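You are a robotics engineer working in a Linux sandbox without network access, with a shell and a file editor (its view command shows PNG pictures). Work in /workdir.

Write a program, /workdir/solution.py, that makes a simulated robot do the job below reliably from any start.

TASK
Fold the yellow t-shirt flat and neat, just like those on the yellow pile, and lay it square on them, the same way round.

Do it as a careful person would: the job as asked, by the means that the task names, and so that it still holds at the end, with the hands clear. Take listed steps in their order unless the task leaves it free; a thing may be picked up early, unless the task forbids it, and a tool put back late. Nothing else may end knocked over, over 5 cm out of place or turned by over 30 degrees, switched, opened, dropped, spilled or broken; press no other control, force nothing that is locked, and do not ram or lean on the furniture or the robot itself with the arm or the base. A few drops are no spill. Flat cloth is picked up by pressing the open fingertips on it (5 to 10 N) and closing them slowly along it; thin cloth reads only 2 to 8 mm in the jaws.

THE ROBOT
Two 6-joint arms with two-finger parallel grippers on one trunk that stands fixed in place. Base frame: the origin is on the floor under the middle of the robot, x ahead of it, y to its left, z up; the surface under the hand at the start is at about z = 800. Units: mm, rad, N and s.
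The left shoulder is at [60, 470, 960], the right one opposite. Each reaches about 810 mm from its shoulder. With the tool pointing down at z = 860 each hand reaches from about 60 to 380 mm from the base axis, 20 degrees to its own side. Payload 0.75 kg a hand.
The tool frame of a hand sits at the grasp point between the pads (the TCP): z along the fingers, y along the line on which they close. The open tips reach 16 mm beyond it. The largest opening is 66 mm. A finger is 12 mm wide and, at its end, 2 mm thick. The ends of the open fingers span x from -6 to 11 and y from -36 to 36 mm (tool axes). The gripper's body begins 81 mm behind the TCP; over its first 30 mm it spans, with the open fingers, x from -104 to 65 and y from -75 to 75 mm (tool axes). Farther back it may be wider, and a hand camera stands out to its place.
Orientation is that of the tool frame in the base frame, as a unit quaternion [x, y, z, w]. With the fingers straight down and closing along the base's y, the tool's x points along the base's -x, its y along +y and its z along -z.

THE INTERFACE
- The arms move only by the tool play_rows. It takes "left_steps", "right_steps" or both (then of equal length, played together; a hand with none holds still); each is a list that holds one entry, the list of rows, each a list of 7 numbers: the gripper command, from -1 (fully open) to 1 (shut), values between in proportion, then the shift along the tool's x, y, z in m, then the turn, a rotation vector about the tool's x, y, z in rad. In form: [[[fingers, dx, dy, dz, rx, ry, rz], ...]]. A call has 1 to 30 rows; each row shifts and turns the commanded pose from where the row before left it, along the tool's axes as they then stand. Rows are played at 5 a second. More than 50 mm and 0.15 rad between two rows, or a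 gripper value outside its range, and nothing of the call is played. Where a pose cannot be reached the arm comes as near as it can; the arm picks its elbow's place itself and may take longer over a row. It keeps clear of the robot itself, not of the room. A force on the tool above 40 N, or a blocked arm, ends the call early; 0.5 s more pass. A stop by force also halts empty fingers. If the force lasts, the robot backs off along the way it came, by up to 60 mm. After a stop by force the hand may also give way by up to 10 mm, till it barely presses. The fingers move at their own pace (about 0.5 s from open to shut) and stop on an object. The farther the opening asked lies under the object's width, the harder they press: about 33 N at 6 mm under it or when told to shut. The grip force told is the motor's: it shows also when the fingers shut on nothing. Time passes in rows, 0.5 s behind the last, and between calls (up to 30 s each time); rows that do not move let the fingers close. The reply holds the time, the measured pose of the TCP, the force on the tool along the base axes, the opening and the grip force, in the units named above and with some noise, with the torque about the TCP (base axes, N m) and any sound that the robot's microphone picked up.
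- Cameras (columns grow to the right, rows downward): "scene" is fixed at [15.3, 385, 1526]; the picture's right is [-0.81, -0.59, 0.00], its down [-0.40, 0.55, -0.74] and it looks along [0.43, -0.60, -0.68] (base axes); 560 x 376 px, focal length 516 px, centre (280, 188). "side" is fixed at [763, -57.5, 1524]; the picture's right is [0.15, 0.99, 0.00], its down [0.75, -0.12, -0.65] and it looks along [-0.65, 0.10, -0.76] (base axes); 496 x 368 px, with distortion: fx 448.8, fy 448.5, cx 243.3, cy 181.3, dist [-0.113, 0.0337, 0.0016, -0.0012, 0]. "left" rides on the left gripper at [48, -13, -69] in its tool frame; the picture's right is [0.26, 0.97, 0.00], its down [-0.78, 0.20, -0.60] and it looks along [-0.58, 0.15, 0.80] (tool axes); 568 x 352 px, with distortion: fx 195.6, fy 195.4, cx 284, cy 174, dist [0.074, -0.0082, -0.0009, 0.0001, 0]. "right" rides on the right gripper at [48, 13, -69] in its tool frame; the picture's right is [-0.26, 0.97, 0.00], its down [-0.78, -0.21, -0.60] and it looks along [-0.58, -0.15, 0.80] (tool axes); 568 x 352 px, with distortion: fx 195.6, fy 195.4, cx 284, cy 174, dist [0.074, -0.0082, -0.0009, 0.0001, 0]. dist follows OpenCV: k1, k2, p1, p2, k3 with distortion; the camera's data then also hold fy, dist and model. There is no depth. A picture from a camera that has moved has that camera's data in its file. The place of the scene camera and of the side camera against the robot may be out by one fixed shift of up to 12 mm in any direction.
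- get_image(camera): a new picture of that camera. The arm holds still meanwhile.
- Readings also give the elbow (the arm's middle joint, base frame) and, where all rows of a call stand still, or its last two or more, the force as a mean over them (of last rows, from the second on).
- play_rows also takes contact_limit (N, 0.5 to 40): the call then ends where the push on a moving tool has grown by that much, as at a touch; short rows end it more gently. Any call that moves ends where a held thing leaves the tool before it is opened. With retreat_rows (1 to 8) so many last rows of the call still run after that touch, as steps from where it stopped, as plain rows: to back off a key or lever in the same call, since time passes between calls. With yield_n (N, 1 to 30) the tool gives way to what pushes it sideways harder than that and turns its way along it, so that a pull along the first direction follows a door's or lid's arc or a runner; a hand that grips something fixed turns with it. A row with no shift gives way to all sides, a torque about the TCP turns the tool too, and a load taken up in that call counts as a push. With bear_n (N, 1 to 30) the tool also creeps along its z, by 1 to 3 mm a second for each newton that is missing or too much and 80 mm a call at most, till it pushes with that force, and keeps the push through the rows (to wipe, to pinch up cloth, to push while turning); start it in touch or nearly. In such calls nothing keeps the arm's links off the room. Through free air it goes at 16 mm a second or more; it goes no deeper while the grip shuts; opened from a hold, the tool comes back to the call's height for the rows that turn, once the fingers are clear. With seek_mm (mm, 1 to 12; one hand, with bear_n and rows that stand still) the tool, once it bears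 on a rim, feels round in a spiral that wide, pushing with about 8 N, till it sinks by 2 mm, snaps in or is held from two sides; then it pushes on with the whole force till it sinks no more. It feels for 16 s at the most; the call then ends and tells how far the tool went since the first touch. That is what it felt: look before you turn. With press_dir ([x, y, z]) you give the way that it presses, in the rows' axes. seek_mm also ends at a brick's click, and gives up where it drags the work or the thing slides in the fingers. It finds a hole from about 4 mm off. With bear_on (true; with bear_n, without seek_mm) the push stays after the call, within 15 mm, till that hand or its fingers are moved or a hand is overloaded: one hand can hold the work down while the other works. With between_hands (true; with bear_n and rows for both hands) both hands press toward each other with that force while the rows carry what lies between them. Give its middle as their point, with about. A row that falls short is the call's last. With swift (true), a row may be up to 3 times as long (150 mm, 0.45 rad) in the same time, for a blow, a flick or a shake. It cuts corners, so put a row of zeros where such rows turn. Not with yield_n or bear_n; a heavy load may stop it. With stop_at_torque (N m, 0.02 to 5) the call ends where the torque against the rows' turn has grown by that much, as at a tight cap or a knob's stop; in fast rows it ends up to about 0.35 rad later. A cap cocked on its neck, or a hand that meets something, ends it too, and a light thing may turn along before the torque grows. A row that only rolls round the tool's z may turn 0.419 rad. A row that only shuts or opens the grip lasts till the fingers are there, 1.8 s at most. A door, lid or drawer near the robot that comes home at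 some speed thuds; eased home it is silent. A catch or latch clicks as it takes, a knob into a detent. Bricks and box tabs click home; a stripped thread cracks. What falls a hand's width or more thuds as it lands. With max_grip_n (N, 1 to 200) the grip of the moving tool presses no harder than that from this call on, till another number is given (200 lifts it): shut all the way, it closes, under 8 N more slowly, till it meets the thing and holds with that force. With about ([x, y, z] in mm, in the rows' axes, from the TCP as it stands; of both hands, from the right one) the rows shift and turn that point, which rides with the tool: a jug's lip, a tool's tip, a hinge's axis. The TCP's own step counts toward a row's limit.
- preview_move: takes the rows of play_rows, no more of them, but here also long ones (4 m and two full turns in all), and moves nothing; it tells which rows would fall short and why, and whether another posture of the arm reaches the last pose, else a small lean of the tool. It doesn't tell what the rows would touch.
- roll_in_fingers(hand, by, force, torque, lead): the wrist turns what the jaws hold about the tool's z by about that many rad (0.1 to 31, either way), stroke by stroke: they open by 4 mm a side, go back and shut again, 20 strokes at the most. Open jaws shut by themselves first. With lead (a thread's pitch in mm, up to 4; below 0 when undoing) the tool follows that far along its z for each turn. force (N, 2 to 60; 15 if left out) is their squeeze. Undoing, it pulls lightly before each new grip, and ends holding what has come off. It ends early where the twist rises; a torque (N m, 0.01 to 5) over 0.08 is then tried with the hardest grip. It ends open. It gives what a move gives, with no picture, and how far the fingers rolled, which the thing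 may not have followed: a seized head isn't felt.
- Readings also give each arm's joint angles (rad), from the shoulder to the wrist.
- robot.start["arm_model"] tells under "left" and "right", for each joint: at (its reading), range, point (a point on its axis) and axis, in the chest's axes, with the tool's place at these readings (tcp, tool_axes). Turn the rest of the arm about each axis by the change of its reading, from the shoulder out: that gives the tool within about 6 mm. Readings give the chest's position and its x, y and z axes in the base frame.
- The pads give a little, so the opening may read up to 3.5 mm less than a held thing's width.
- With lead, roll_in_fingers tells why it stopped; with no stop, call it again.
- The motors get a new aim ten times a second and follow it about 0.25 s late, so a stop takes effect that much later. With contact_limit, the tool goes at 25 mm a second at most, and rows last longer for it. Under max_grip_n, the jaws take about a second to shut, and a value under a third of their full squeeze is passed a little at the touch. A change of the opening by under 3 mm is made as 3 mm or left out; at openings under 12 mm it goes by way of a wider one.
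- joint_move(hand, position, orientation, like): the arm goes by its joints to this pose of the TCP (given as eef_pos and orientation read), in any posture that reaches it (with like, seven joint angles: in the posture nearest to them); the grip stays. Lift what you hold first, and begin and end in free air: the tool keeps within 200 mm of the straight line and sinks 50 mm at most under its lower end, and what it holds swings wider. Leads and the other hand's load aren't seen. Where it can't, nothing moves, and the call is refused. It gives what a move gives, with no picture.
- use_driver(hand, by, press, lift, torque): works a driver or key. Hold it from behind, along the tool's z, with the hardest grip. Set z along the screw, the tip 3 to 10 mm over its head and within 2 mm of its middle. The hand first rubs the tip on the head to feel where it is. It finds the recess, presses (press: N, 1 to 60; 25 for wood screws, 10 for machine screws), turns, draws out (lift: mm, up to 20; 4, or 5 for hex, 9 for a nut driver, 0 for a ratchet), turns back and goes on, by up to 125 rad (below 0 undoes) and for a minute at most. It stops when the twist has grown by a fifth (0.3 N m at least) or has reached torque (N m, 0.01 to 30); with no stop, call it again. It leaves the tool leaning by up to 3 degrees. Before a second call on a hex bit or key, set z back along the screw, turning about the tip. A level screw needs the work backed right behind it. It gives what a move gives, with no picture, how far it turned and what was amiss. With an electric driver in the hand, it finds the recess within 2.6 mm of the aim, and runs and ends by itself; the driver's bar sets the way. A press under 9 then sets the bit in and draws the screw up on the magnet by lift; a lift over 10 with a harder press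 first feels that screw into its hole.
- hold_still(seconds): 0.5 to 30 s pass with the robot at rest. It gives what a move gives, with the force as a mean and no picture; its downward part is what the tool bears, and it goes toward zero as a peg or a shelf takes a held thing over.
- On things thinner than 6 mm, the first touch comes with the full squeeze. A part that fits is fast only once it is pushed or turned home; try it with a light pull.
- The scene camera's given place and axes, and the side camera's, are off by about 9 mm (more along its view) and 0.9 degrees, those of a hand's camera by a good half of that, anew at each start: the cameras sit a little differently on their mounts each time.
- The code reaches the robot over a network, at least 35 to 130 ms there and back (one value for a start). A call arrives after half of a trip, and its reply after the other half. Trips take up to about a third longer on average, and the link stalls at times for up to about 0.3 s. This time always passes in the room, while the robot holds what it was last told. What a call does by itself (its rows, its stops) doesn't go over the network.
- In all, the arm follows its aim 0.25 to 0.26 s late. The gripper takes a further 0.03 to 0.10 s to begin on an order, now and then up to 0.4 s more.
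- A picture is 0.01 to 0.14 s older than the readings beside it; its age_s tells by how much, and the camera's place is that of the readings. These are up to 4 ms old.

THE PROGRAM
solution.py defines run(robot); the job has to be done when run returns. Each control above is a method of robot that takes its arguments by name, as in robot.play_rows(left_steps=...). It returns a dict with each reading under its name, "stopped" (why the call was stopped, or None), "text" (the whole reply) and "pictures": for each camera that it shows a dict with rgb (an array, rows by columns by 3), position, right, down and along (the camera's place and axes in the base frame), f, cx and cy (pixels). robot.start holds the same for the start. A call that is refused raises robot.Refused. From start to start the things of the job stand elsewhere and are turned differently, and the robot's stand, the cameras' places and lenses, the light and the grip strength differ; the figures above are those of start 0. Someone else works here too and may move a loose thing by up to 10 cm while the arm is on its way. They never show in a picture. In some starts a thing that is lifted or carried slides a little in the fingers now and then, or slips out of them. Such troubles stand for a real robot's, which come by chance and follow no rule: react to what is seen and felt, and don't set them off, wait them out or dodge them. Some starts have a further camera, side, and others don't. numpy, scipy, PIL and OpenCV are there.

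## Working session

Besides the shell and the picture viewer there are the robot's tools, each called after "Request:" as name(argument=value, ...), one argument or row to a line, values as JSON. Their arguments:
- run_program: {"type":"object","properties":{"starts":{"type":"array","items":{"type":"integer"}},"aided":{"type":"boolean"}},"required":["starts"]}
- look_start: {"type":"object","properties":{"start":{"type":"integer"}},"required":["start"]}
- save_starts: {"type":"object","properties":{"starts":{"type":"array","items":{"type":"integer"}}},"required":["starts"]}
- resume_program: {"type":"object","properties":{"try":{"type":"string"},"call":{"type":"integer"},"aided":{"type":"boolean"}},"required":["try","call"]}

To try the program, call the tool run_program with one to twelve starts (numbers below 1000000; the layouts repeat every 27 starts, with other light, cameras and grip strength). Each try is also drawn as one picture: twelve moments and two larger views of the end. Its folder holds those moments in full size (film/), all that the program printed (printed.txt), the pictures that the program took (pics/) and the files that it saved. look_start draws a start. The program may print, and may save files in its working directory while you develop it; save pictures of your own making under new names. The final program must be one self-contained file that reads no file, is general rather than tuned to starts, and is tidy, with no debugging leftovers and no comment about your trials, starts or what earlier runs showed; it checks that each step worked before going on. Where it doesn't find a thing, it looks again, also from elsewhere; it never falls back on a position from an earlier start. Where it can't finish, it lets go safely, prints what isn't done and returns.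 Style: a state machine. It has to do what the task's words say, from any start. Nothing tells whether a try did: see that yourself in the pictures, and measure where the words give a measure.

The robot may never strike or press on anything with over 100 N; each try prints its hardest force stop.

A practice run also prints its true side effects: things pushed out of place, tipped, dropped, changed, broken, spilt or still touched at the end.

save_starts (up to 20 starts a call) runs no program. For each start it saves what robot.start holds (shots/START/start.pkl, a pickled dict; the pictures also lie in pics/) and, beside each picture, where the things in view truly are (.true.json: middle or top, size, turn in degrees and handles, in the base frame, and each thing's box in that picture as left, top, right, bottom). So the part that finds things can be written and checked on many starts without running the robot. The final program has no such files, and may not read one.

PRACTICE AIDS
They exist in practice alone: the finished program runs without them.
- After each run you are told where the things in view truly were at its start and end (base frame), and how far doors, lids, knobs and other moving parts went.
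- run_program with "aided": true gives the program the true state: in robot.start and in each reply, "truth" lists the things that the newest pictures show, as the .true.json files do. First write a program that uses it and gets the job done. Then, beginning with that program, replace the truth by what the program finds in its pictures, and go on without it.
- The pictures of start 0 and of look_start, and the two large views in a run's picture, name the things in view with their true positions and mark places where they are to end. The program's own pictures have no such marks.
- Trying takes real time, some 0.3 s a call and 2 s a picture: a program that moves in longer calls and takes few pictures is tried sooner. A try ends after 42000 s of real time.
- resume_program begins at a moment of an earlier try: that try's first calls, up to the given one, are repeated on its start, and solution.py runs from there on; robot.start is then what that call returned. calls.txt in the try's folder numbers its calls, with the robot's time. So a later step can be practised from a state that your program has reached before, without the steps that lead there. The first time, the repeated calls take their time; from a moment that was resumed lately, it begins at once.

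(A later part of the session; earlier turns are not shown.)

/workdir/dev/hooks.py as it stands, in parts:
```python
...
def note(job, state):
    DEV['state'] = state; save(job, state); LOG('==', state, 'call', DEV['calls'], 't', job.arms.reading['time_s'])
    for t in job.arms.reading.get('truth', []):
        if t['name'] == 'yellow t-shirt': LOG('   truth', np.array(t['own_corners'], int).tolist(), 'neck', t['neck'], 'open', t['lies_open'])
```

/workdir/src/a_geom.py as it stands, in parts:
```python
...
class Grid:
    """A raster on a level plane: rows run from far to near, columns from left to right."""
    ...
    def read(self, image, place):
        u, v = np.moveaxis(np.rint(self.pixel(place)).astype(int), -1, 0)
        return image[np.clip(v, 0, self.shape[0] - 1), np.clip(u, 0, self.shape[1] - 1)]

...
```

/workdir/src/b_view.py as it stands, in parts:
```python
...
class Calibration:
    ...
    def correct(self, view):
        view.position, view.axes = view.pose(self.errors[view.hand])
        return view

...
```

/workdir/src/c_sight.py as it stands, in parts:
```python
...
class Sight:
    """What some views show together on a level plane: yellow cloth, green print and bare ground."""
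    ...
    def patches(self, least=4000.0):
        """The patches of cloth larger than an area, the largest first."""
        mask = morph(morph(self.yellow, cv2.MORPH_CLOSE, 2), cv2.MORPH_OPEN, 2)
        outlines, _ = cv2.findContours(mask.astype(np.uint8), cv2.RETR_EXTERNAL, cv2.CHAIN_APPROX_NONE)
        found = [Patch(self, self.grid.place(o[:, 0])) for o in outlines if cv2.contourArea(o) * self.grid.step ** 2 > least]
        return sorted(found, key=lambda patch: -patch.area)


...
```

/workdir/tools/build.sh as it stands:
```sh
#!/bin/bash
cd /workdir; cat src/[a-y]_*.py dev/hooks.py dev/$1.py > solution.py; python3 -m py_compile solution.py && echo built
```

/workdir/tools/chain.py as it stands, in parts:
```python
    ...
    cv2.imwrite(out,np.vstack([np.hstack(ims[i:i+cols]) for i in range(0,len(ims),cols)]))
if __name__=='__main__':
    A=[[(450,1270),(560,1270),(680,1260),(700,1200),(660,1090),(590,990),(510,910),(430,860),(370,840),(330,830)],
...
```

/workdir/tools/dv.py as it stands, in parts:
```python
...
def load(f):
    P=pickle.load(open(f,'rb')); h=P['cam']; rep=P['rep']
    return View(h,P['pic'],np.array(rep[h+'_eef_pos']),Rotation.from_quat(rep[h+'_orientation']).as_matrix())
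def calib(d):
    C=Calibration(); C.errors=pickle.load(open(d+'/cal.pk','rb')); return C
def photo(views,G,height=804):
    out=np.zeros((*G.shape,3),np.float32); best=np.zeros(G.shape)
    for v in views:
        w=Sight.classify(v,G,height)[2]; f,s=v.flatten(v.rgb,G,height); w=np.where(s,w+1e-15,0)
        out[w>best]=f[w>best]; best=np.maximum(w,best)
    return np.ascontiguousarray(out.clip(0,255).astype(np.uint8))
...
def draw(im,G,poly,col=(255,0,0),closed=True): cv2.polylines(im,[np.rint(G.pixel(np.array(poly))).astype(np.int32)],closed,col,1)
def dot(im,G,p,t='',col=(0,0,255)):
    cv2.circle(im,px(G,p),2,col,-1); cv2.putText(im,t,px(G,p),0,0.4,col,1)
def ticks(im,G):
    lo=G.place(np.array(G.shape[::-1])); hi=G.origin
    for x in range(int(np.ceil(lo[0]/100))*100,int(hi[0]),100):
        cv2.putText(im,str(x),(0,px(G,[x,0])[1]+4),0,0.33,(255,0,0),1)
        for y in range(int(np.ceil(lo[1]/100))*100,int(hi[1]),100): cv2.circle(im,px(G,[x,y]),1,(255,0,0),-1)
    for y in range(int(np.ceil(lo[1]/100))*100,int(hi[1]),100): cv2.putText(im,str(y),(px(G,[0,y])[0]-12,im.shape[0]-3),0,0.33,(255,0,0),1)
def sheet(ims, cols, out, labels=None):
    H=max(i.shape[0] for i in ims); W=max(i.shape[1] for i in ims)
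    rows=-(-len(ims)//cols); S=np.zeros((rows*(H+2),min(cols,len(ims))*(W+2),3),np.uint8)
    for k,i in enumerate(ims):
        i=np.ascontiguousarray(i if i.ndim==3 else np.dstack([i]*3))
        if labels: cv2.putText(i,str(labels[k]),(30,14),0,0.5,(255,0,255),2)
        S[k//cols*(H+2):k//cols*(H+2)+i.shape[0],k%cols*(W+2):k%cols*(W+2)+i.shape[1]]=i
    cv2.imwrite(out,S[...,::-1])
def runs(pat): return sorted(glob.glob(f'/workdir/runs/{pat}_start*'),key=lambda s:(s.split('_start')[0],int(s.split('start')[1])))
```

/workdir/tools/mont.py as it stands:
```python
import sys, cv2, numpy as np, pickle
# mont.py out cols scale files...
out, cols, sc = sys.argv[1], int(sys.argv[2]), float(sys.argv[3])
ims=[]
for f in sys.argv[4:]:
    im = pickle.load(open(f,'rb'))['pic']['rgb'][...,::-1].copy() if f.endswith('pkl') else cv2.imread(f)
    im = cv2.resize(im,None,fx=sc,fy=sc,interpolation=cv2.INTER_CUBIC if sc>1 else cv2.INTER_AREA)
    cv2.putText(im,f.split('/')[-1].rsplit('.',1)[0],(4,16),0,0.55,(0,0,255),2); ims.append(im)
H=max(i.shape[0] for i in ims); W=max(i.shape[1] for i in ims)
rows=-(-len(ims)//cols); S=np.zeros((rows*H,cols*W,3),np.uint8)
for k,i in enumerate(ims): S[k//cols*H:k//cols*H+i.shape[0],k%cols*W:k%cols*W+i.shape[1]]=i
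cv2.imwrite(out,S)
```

Request:
run_program(
  starts=[0,1,2,3,4,7,12,19],
  aided=true,
)

```text
start 0: the program ran to its end; ended at 63 s after 52 calls; force stops 0; side effects: none; picture: runs/008_start0/film.png
truly, at the start (base frame, mm): yellow t-shirt middle [436.0, -144.0, 832.0], its own corners (two of the hem, then the upper outer ends) [[414.0, -87.0, 801.0], [462.0, -137.0, 801.0], [427.0, -250.0, 804.0], [400.0, -172.0, 801.0]], the middle of its top edge [403.0, -159.0, 859.0], 18% lying open; unstapled canvas middle [420.0, 500.0, 810.0], turned 90.0 degrees
truly, at the end (base frame, mm): yellow t-shirt middle [341.0, -56.0, 786.0], its own corners (two of the hem, then the upper outer ends) [[296.0, -336.0, 802.0], [320.0, -124.0, 802.0], [236.0, 133.0, 669.0], [594.0, -89.0, 802.0]], the middle of its top edge [413.0, 128.0, 802.0], 61% lying open; unstapled canvas middle [420.0, 500.0, 810.0], turned 90.0 degrees
truly, parts that move: staple gun lever turns from 0 (shut) to 22 (open) degrees: -0 at the start, -0 to -0 on the way, -0 at the end; hair dryer switch turns from -12 (shut) to 12 (open) degrees: -12 at the start, -12 to -12 on the way, -12 at the end
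/workdir/runs/008_start0 True
twist 35
turn_over TROUBLE no hem in sight

start 1: the program ran to its end; ended at 86 s after 62 calls; force stops 0; side effects: none; picture: runs/008_start1/film.png
truly, at the start (base frame, mm): yellow t-shirt middle [471.0, 54.0, 832.0], its own corners (two of the hem, then the upper outer ends) [[442.0, 107.0, 801.0], [496.0, 64.0, 801.0], [479.0, -53.0, 804.0], [440.0, 21.0, 801.0]], the middle of its top edge [441.0, 34.0, 859.0], 18% lying open
truly, at the end (base frame, mm): yellow t-shirt middle [519.0, 25.0, 806.0], its own corners (two of the hem, then the upper outer ends) [[269.0, -121.0, 802.0], [280.0, 178.0, 817.0], [657.0, 164.0, 820.0], [667.0, -140.0, 828.0]], the middle of its top edge [614.0, 29.0, 802.0], 76% lying open; folded yellow t-shirt middle [480.0, -475.0, 840.0], turned -83.0 degrees; folded yellow t-shirt middle [482.0, -478.0, 819.0], turned -85.0 degrees; shirt board middle [480.0, -482.0, 804.0], turned -84.0 degrees
truly, parts that move: staple gun lever turns from 0 (shut) to 22 (open) degrees: -0 at the start, -0 to -0 on the way, -0 at the end; top plan chest drawer slides from 0 (shut) to 613 (open) mm: 0 at the start, 0 to 0 on the way, 0 at the end; hair dryer switch turns from -12 (shut) to 12 (open) degrees: -12 at the start, -12 to -12 on the way, -12 at the end
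/workdir/runs/008_start1 True
twist 45
edge 278.0 1543

start 2: the program ran to its end; ended at 65 s after 49 calls; force stops 0; side effects: none; picture: runs/008_start2/film.png
truly, at the start (base frame, mm): yellow t-shirt middle [487.0, -161.0, 832.0], its own corners (two of the hem, then the upper outer ends) [[478.0, -101.0, 801.0], [514.0, -160.0, 801.0], [456.0, -263.0, 804.0], [446.0, -181.0, 801.0]], the middle of its top edge [452.0, -169.0, 859.0], 18% lying open
truly, at the end (base frame, mm): yellow t-shirt middle [365.0, -43.0, 801.0], its own corners (two of the hem, then the upper outer ends) [[307.0, -337.0, 806.0], [370.0, -112.0, 802.0], [301.0, 150.0, 812.0], [622.0, -111.0, 806.0]], the middle of its top edge [475.0, 132.0, 802.0], 72% lying open; unstapled canvas middle [420.0, 500.0, 810.0], turned 90.0 degrees
truly, parts that move: staple gun lever turns from 0 (shut) to 22 (open) degrees: -0 at the start, -0 to -0 on the way, -0 at the end
/workdir/runs/008_start2 True
twist 45
turn_over TROUBLE no hem in sight

start 3: the program ran to its end; ended at 64 s after 49 calls; force stops 0; side effects: none; picture: runs/008_start3/film.png
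truly, at the start (base frame, mm): yellow t-shirt middle [624.0, -256.0, 832.0], its own corners (two of the hem, then the upper outer ends) [[609.0, -197.0, 801.0], [651.0, -252.0, 801.0], [604.0, -361.0, 804.0], [586.0, -280.0, 801.0]], the middle of its top edge [590.0, -267.0, 859.0], 18% lying open; unstapled canvas middle [520.0, 400.0, 810.0], turned 90.0 degrees
truly, at the end (base frame, mm): yellow t-shirt middle [434.0, -28.0, 786.0], its own corners (two of the hem, then the upper outer ends) [[363.0, -268.0, 780.0], [417.0, -111.0, 802.0], [356.0, 183.0, 672.0], [671.0, -96.0, 807.0]], the middle of its top edge [513.0, 132.0, 802.0], 55% lying open; unstapled canvas middle [520.0, 400.0, 810.0], turned 90.0 degrees; staple gun lever middle [725.0, 427.0, 937.0], turned to -0.0 degrees (shut 0.0, open 22.0)
truly, parts that move: staple gun lever turns from 0 (shut) to 22 (open) degrees: -0 at the start, -0 to -0 on the way, -0 at the end
/workdir/runs/008_start3 True
twist 60
turn_over TROUBLE no hem in sight

start 4: the program ran to its end; ended at 47 s after 36 calls; force stops 0; side effects: fern tee is still touched; picture: runs/008_start4/film.png
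truly, at the start (base frame, mm): yellow t-shirt middle [487.0, -83.0, 832.0], its own corners (two of the hem, then the upper outer ends) [[464.0, -27.0, 801.0], [513.0, -76.0, 801.0], [482.0, -190.0, 804.0], [453.0, -113.0, 801.0]], the middle of its top edge [455.0, -100.0, 859.0], 18% lying open; folded yellow t-shirt middle [490.0, -560.0, 840.0], turned -74.0 degrees; folded yellow t-shirt middle [493.0, -562.0, 819.0], turned -76.0 degrees; shirt board middle [491.0, -567.0, 804.0], turned -75.0 degrees
truly, at the end (base frame, mm): yellow t-shirt middle [427.0, -71.0, 817.0], its own corners (two of the hem, then the upper outer ends) [[482.0, -216.0, 802.0], [395.0, -138.0, 819.0], [411.0, 152.0, 802.0], [368.0, -255.0, 813.0]], the middle of its top edge [495.0, -74.0, 826.0], 29% lying open; folded yellow t-shirt middle [490.0, -560.0, 840.0], turned -74.0 degrees; folded yellow t-shirt middle [493.0, -562.0, 819.0], turned -76.0 degrees; shirt board middle [491.0, -567.0, 804.0], turned -75.0 degrees; unstapled canvas middle [420.0, 500.0, 810.0], turned 90.0 degrees; staple gun lever middle [625.0, 528.0, 937.0], turned to -0.0 degrees (shut 0.0, open 22.0); staple gun middle [640.0, 530.0, 852.0], turned -170.0 degrees
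truly, parts that move: staple gun lever turns from 0 (shut) to 22 (open) degrees: -0 at the start, -0 to -0 on the way, -0 at the end
/workdir/runs/008_start4 True
twist 60
spread TROUBLE the right hand holds no cloth

start 7: the program ran to its end; ended at 68 s after 52 calls; force stops 0; side effects: none; picture: runs/008_start7/film.png
truly, at the start (base frame, mm): yellow t-shirt middle [483.0, -59.0, 832.0], its own corners (two of the hem, then the upper outer ends) [[473.0, 1.0, 801.0], [510.0, -58.0, 801.0], [453.0, -162.0, 804.0], [442.0, -80.0, 801.0]], the middle of its top edge [447.0, -68.0, 859.0], 18% lying open; unstapled canvas middle [420.0, 500.0, 810.0], turned 90.0 degrees
truly, at the end (base frame, mm): yellow t-shirt middle [360.0, -32.0, 795.0], its own corners (two of the hem, then the upper outer ends) [[317.0, -324.0, 811.0], [379.0, -102.0, 802.0], [253.0, 191.0, 707.0], [595.0, -80.0, 801.0]], the middle of its top edge [451.0, 150.0, 802.0], 69% lying open; unstapled canvas middle [420.0, 500.0, 810.0], turned 90.0 degrees
truly, parts that move: staple gun lever turns from 0 (shut) to 22 (open) degrees: -0 at the start, -0 to -0 on the way, -0 at the end
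/workdir/runs/008_start7 True
twist 35
turn_over TROUBLE no hem in sight

start 12: the program ran to its end; ended at 68 s after 52 calls; force stops 0; side effects: fern tee on the floor; picture: runs/008_start12/film.png
truly, at the start (base frame, mm): yellow t-shirt middle [510.0, -56.0, 832.0], its own corners (two of the hem, then the upper outer ends) [[483.0, -2.0, 801.0], [535.0, -47.0, 801.0], [512.0, -163.0, 804.0], [478.0, -88.0, 801.0]], the middle of its top edge [479.0, -75.0, 859.0], 18% lying open; unstapled canvas middle [470.0, 600.0, 810.0], turned 90.0 degrees
truly, at the end (base frame, mm): yellow t-shirt middle [329.0, 97.0, 19.0], its own corners (two of the hem, then the upper outer ends) [[327.0, -143.0, 5.0], [396.0, 119.0, 1.0], [361.0, 311.0, 19.0], [310.0, -84.0, 36.0]], the middle of its top edge [338.0, 190.0, 36.0], 25% lying open; folded yellow t-shirt middle [496.0, -486.0, 840.0], turned -89.0 degrees; folded yellow t-shirt middle [493.0, -494.0, 819.0], turned -92.0 degrees; shirt board middle [495.0, -493.0, 804.0], turned -91.0 degrees
truly, parts that move: staple gun lever turns from 0 (shut) to 22 (open) degrees: -0 at the start, -0 to -0 on the way, -0 at the end
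/workdir/runs/008_start12 True
twist 45
spread TROUBLE the shirt is not in view

start 19: the program ran to its end; ended at 44 s after 36 calls; force stops 0; side effects: fern tee is still touched; picture: runs/008_start19/film.png
truly, at the start (base frame, mm): yellow t-shirt middle [493.0, -216.0, 832.0], its own corners (two of the hem, then the upper outer ends) [[485.0, -156.0, 801.0], [520.0, -215.0, 801.0], [461.0, -318.0, 804.0], [452.0, -236.0, 801.0]], the middle of its top edge [458.0, -224.0, 859.0], 18% lying open; unstapled canvas middle [470.0, 450.0, 810.0], turned 90.0 degrees
truly, at the end (base frame, mm): yellow t-shirt middle [422.0, -73.0, 817.0], its own corners (two of the hem, then the upper outer ends) [[490.0, -250.0, 802.0], [394.0, -155.0, 832.0], [447.0, 165.0, 821.0], [367.0, -265.0, 810.0]], the middle of its top edge [482.0, -76.0, 824.0], 31% lying open; unstapled canvas middle [470.0, 450.0, 810.0], turned 90.0 degrees; folded yellow t-shirt middle [524.0, -641.0, 840.0], turned -98.0 degrees; folded yellow t-shirt middle [521.0, -656.0, 819.0], turned -100.0 degrees; shirt board middle [522.0, -648.0, 804.0], turned -99.0 degrees; staple gun middle [690.0, 480.0, 852.0], turned -170.0 degrees
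truly, parts that move: staple gun lever turns from 0 (shut) to 22 (open) degrees: -0 at the start, -0 to -0 on the way, -0 at the end
/workdir/runs/008_start19 True
twist 60
spread TROUBLE the right hand holds no cloth
```

```bash
cd /workdir; export OMP_NUM_THREADS=1; cat > tools/st.py <<'E'
"""st.py RUN state[,state] [res]: ortho photo of the last survey views made in these states"""
exec(open('/workdir/tools/dv.py').read())
def last_views(d,state,n=None):
    F=sorted(glob.glob(f'{d}/v*_{state}_*.pkl')); out=[]
    for f in F[::-1]:
        if out and abs(pickle.load(open(f,'rb'))['rep']['time_s']-pickle.load(open(out[-1],'rb'))['rep']['time_s'])>5: break
        out.append(f)
    return out[::-1]
def marks(im,G,f):
    for t in pickle.load(open(f,'rb'))['rep'].get('truth',[]):
        if t['name']=='yellow t-shirt':
            for p,n in zip(t['own_corners']+[t['neck']],['Hb','Ha','A','B','N']): dot(im,G,p,n)
if __name__=='__main__':
    res=float(sys.argv[3]) if len(sys.argv)>3 else 2.; G=Grid(220,820,-400,380,res); ims=[]; lab=[]
    for state in sys.argv[2].split(','):
        for d in runs(sys.argv[1]):
            F=last_views(d,state)
            if not F: continue
            C=calib(d); V=[C.correct(load(f)) for f in F]; im=photo(V,G); ticks(im,G)
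            for p in Sight(V,G).patches()[:1]: draw(im,G,p.outline)
            marks(im,G,F[-1]); ims.append(im); lab.append(d.split('/')[-1].replace('start','')+' '+state)
    sheet(ims,int(1600/G.shape[1]),'/workdir/view/a.png',lab)
E
python3 tools/st.py 008 hang_out,spread,turn_over; cat runs/008_start1/log.txt | cut -c1-150 | tail -62
```

```text
      r [588, -226, 1215, 0, 45, 21] err=[ 0.9 -0.6 -7.7] F=[3.7 2.3 2.5] open=2.3  
  #36 rows=3 t=50.5 dt=1.2 wall=963
      l [588, 234, 1215, 0, 46, -20] err=[  5.9  -4.9 -16.7] F=[ 4.6 -2.4  2.7] open=3.4
      r [588, -234, 1215, 0, 46, 20] err=[  3.2   1.4 -15.4] F=[4.2 3.2 3. ] open=2.3  
  #37 rows=3 t=51.8 dt=1.3 wall=997
      l [588, 242, 1215, 0, 46, -20] err=[  4.5  -6.6 -17.8] F=[ 5.3 -3.4  3.1] open=3.4
      r [588, -242, 1215, 0, 46, 20] err=[  4.1   3.1 -16.3] F=[4.9 3.7 3.7] open=2.3  
  #38 rows=3 t=53.0 dt=1.2 wall=1039
      l [588, 250, 1215, 0, 46, -19] err=[  4.2  -7.7 -18.2] F=[ 4.8 -4.9  3. ] open=3.4
      r [588, -250, 1215, 0, 46, 19] err=[  4.1   5.2 -16.5] F=[4.6 3.9 3.6] open=2.3  
  #39 rows=3 t=54.2 dt=1.2 wall=1087
      l [588, 258, 1215, 0, 46, -19] err=[  4.   -9.6 -17.8] F=[ 5.6 -5.5  2.5] open=3.4
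      r [588, -258, 1215, 0, 46, 19] err=[  2.4   7.9 -17.4] F=[6.1 6.1 3.4] open=2.3  
  #40 rows=3 t=55.4 dt=1.2 wall=1121
      l [588, 266, 1215, 0, 47, -18] err=[  3.3 -13.9 -17.4] F=[ 4.9 -6.3  3.3] open=3.4
      r [588, -266, 1215, 0, 47, 18] err=[  2.2  10.4 -16.4] F=[4.2 5.9 2.4] open=2.3  
  #41 rows=3 t=56.7 dt=1.3 wall=1145
      l [588, 274, 1215, 0, 47, -17] err=[  2.1 -17.8 -18.1] F=[ 4.5 -9.1  3.2] open=3.4
      r [588, -274, 1215, 0, 47, 17] err=[  1.3  14.3 -16.7] F=[4.6 9.3 2.6] open=2.3  
  #42 rows=17 t=60.7 dt=4.0 wall=1236
      l [283, 294, 921, 0, 0, 0] err=[-0.8  0.  -7.3] F=[ 1.5 -0.6 -1.7] open=66.1
      r [283, -294, 921, 0, 0, 0] err=[-4.   1.3 -6.6] F=[ 0.1  0.4 -1.1] open=65.7  
  #43 rows=5 t=62.4 dt=1.7 wall=1257
      l [313, 135, 1165, 0, 6, -8] err=[-2.5  1.3  3.8] F=[-2.4  3.4 -3.4] open=66.1
      r [313, -135, 1165, 0, 6, 8] err=[-1.3 -0.1  4.6] F=[-2.3 -3.4 -4.2] open=65.7  
  #46 rows=7 t=64.8 dt=2.4 wall=1264
      l [388, 200, 1115, -90, 4, -3] err=[-2.3  0.4  6.9] F=[-0.5 -0.9  1.5] open=66.1
      r [388, -200, 1115, 90, 4, 3] err=[-2.4 -0.9  5.8] F=[-0.1 -1.2  0.2] open=65.7  
== turn_over call 48 t 64.8
   truth [[476, -179, 802], [579, 142, 802], [334, 345, 808], [263, -86, 701]] neck [357.0, 89.0, 820.0] open 0.61
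  #49 rows=5 t=67.0 dt=2.2 wall=1270
      l [581, 151, 851, -45, 4, -4] err=[-3.4 -0.9  3.1] F=[-5.6  3.8 -0.5] open=47.9
      r [489, -150, 850, 45, 0, 0] err=[-1.2  2.   5.6] F=[1.2 1.4 0.5] open=47.9  
  #50 rows=10 t=69.7 dt=2.7 wall=1302
      l [570, 146, 790, -45, 4, -4] err=[ 5.3 -3.9 11.1] F=[ 5.4 -3.3 12.1] open=3.8
      r [479, -146, 789, 45, 0, 0] err=[ 4.1  4.9 14.6] F=[ 2.2  1.4 15.9] open=3.8  
  #51 rows=9 t=72.1 dt=2.4 wall=1336
      l [479, 144, 1294, -90, 59, -46] err=[  6.3  -7.8 -18.3] F=[ 1.1 -1.5 -1.9] open=3.4
      r [479, -144, 1294, 90, 59, 46] err=[  5.4   3.  -15. ] F=[0.6 1.6 0.6] open=3.0  
  #52 rows=3 t=73.3 dt=1.2 wall=1349
      l [479, 152, 1294, -90, 60, -45] err=[  4.3  -8.7 -12.5] F=[ 2.8 -2.6  1.7] open=3.4
      r [479, -152, 1294, 90, 60, 45] err=[ 4.4  4.  -9.8] F=[2.9 2.6 1.8] open=3.0  
  #53 rows=3 t=74.6 dt=1.3 wall=1360
      l [479, 160, 1294, -90, 60, -45] err=[  4.   -8.3 -11.9] F=[ 2.9 -2.5  2.2] open=3.4
      r [479, -160, 1294, 90, 60, 45] err=[  5.    4.2 -10.9] F=[2.8 2.8 1.4] open=3.0  
  #54 rows=3 t=75.8 dt=1.2 wall=1371
      l [479, 168, 1294, -90, 61, -44] err=[  3.   -9.8 -11.2] F=[ 2.9 -5.2  1. ] open=3.4
      r [479, -168, 1294, 90, 61, 44] err=[  3.5   4.7 -11. ] F=[3.4 4.3 1.1] open=3.0  
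  #55 rows=3 t=77.0 dt=1.2 wall=1382
      l [479, 176, 1294, -90, 61, -43] err=[  2.7 -11.4 -12.1] F=[ 3.4 -6.8  1.4] open=3.4
      r [479, -176, 1294, 90, 61, 43] err=[  3.3   6.4 -11.4] F=[4.1 6.4 1.5] open=3.0  
  #56 rows=15 t=81.2 dt=4.2 wall=1427
      l [295, 192, 918, -130, 5, -6] err=[-0.9  1.9 -8.7] F=[-0.1 -0.1 -2. ] open=66.1
      r [295, -192, 918, 130, 5, 6] err=[-1.2 -3.1 -8.9] F=[ 0.7  0.  -2.2] open=66.1  
  #57 rows=9 t=83.6 dt=2.4 wall=1433
      l [313, 135, 1165, 0, 6, -8] err=[-1.8 -0.5  4.5] F=[-3.2  3.4 -3.9] open=66.1
      r [313, -135, 1165, 0, 6, 8] err=[-3.3 -3.8  3.3] F=[-2.4 -3.7 -3.1] open=66.1  
  #60 rows=7 t=86.1 dt=2.5 wall=1440
      l [388, 200, 1115, -90, 4, -3] err=[-2.7 -1.1  6. ] F=[0.2 0.6 0.9] open=66.1
      r [388, -200, 1115, 90, 4, 3] err=[-4.1 -1.7  6.2] F=[0.4 1.2 1.4] open=66.1  
== done call 62 t 86.1
   truth [[269, -121, 802], [280, 178, 817], [657, 164, 820], [667, -140, 828]] neck [614.0, 29.0, 802.0] open 0.76
```

View /workdir/view/a.png

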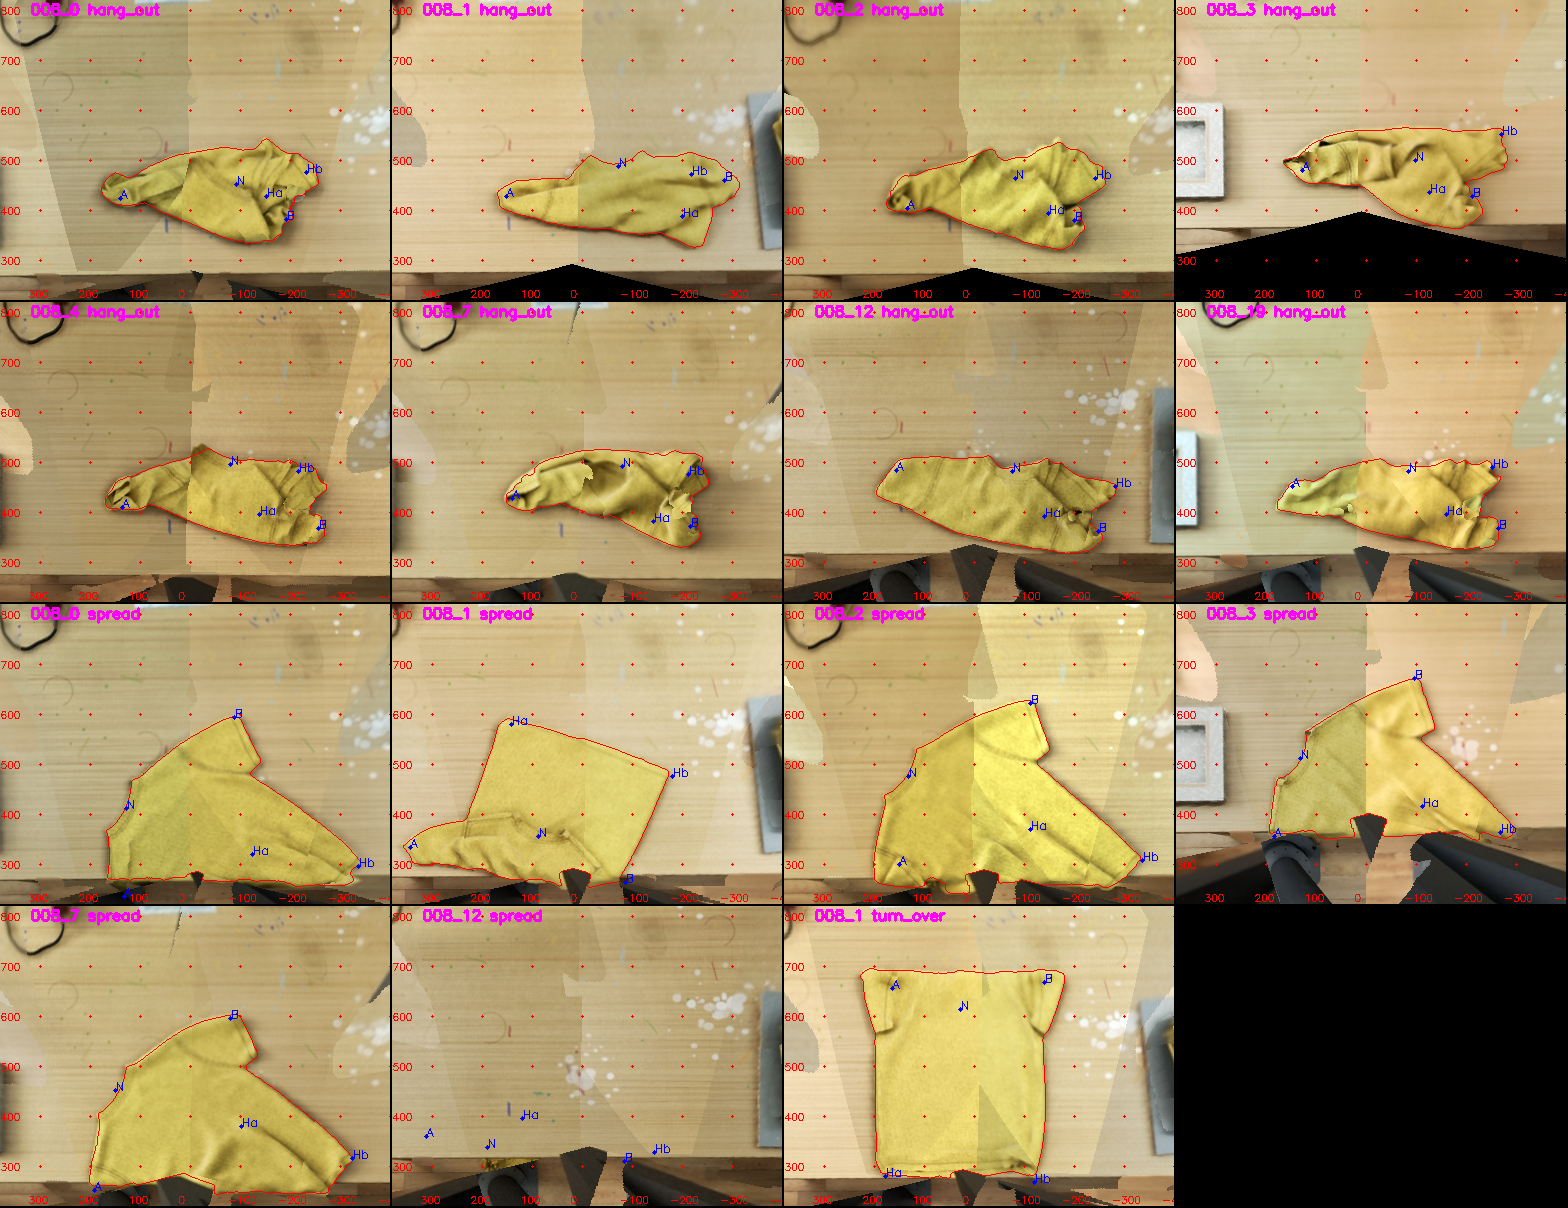

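```bash
cd /workdir; export OMP_NUM_THREADS=1
cat > /tmp/s8.py <<'E'
__name__='x'; exec(open('/workdir/tools/st.py').read())
ims=[]
for d,state,G in (('runs/008_start2','spread',Grid(230,700,-380,240,.8)),('runs/008_start1','turn_over',Grid(240,730,-230,280,.8))):
    F=last_views(d,state); C=calib(d); V=[C.correct(load(f)) for f in F]; im=photo(V,G); ticks(im,G); marks(im,G,F[-1]); ims.append(im)
sheet(ims,2,'view/a.png')
for st in (0,2,7,3):
    d=f'runs/008_start{st}'; F=last_views(d,'spread'); C=calib(d); V=[C.correct(load(f)) for f in F]; G=Grid(220,820,-400,380,1.)
    p=Sight(V,G).patches()[0]; Q=cv2.approxPolyDP(p.outline.astype(np.float32),4,True)[:,0]; print(st,Q.astype(int).tolist())
E
python3 /tmp/s8.py; grep -A8 "== spread" runs/008_start4/log.txt runs/008_start19/log.txt -h| cut -c1-160; grep -A40 "== spread" runs/008_start12/log.txt | cut -c1-130 | tail -16;  python3 tools/mont.py view/b.png 1 1 runs/008_start12/film.png
```

```text
0 [[306, -341], [351, -299], [385, -257], [480, -120], [511, -141], [596, -94], [591, -68], [556, -2], [476, 100], [470, 115], [402, 136], [368, 168], [328, 162], [271, 166], [268, 151], [273, 93], [268, 52], [274, 11], [280, 8], [286, -13], [281, -26], [268, -26], [265, -56], [270, -117], [265, -189], [255, -212], [260, -254], [257, -306], [266, -325], [283, -320]]
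2 [[315, -333], [500, -127], [508, -127], [535, -151], [620, -122], [629, -104], [601, -13], [531, 116], [478, 135], [450, 160], [438, 180], [418, 179], [325, 200], [271, 201], [259, 181], [252, 119], [258, 99], [270, 94], [273, 78], [264, 62], [242, 51], [242, 13], [252, 8], [277, 19], [289, -21], [280, -49], [260, -47], [270, -93], [258, -138], [261, -199], [253, -268], [275, -304]]
7 [[318, -325], [391, -252], [494, -113], [501, -112], [520, -133], [529, -134], [598, -101], [605, -86], [591, -24], [573, 17], [497, 129], [439, 150], [406, 185], [376, 182], [267, 202], [260, 192], [257, 138], [266, 121], [263, 102], [286, 14], [262, -48], [246, -46], [250, -131], [245, -273], [258, -277]]
3 [[372, -297], [454, -219], [548, -111], [557, -114], [570, -137], [662, -110], [672, -94], [642, -8], [566, 122], [532, 123], [501, 137], [476, 162], [470, 179], [364, 197], [361, 152], [367, 109], [355, 95], [351, 78], [354, 24], [390, 34], [401, -2], [391, -41], [355, -33], [364, -186], [346, -229], [352, -230], [358, -221], [364, -237], [351, -277], [356, -289]]
== spread call 34 t 41.7
   truth [[482, -216, 802], [395, -138, 819], [410, 136, 815], [368, -255, 813]] neck [496.0, -79.0, 821.0] open 0.3
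  #35 rows=7 t=44.2 dt=2.5 wall=635
      l [424, 162, 850, 2, 0, 0] err=[-0.7 -2.7  8. ] F=[1.2 0.2 0.8] open=56.0
      r [404, -264, 850, -9, 0, 0] err=[ 0.9 -1.2  7.1] F=[0.2 0.5 1.4] open=55.6  
  #36 rows=10 t=46.9 dt=2.7 wall=761
      l [421, 154, 789, 2, 0, 0] err=[ 1.5 -1.7 10.5] F=[-4.4  5.1 10. ] open=5.9
      r [402, -255, 789, -9, 0, 0] err=[ 1.6 -7.9  8.7] F=[ -7.5 -12.2  17.5] open=0.0  
TROUBLE the right hand holds no cloth
--
== spread call 34 t 39.0
   truth [[490, -251, 802], [396, -160, 833], [453, 149, 817], [369, -264, 812]] neck [482.0, -84.0, 825.0] open 0.31
  #35 rows=7 t=41.6 dt=2.6 wall=610
      l [417, 170, 850, 1, 0, 0] err=[ 3.1 -1.4 10.1] F=[ 1.1 -0.5  1.4] open=56.0
      r [403, -260, 850, -6, 0, 0] err=[-1.8  3.3  8. ] F=[0.2 0.9 0.1] open=56.0  
  #36 rows=10 t=44.1 dt=2.5 wall=729
      l [414, 162, 789, 1, 0, 0] err=[ 5.1 -1.5 14.5] F=[-4.9  4.4 11.6] open=6.7
      r [401, -251, 789, -6, 0, 0] err=[  0.3 -10.8  12.1] F=[-13.7 -18.8  24.5] open=0.0  
TROUBLE the right hand holds no cloth
      r [630, -256, 1215, 0, 47, 18] err=[  4.6   5.5 -21.1] F=[6.7 4.3 4.1] open=2.0  
  #43 rows=3 t=57.2 dt=1.2 wall=1147
      l [630, 264, 1215, 0, 47, -17] err=[  4.7  -9.1 -19.3] F=[ 6.8 -5.5  4.8] open=3.2
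      r [630, -264, 1215, 0, 47, 17] err=[  3.9   6.9 -20.7] F=[ 1.5  3.4 -0.5] open=2.0  
  #44 rows=3 t=58.3 dt=1.1 wall=1172
      l [630, 272, 1215, 0, 47, -16] err=[  4.5 -12.2 -19.3] F=[ 6.8 -6.1  4.3] open=3.2
      r [630, -272, 1215, 0, 47, 16] err=[  3.7   9.  -20.9] F=[7.  4.7 3. ] open=2.0  
  #45 rows=3 t=59.5 dt=1.2 wall=1199
      l [630, 280, 1215, 0, 47, -16] err=[  4.2 -12.8 -19.5] F=[ 7.4 -6.6  3.5] open=3.2
      r [630, -280, 1215, 0, 47, 16] err=[  3.9  12.2 -21.1] F=[6.1 6.5 4.6] open=2.0  
  #46 rows=17 t=64.0 dt=4.5 wall=1286
      l [325, 303, 921, 0, 0, 0] err=[-3.6  1.5 -7.4] F=[-0.2 -0.3 -2. ] open=65.6
      r [325, -303, 921, 0, 0, 0] err=[-3.1 -0.8 -8.8] F=[ 0.6 -0.8 -1.9] open=66.0  
  #47 rows=5 t=65.9 dt=1.9 wall=1299
      l [355, 135, 1165, 0, 7, -8] err=[-2.  -0.1  3.3] F=[-2.3  3.5 -3.5] open=65.6
      r [355, -135, 1165, 0, 7, 8] err=[-1.6 -4.6  3.5] F=[-3.1 -3.7 -4.1] open=66.0  
```

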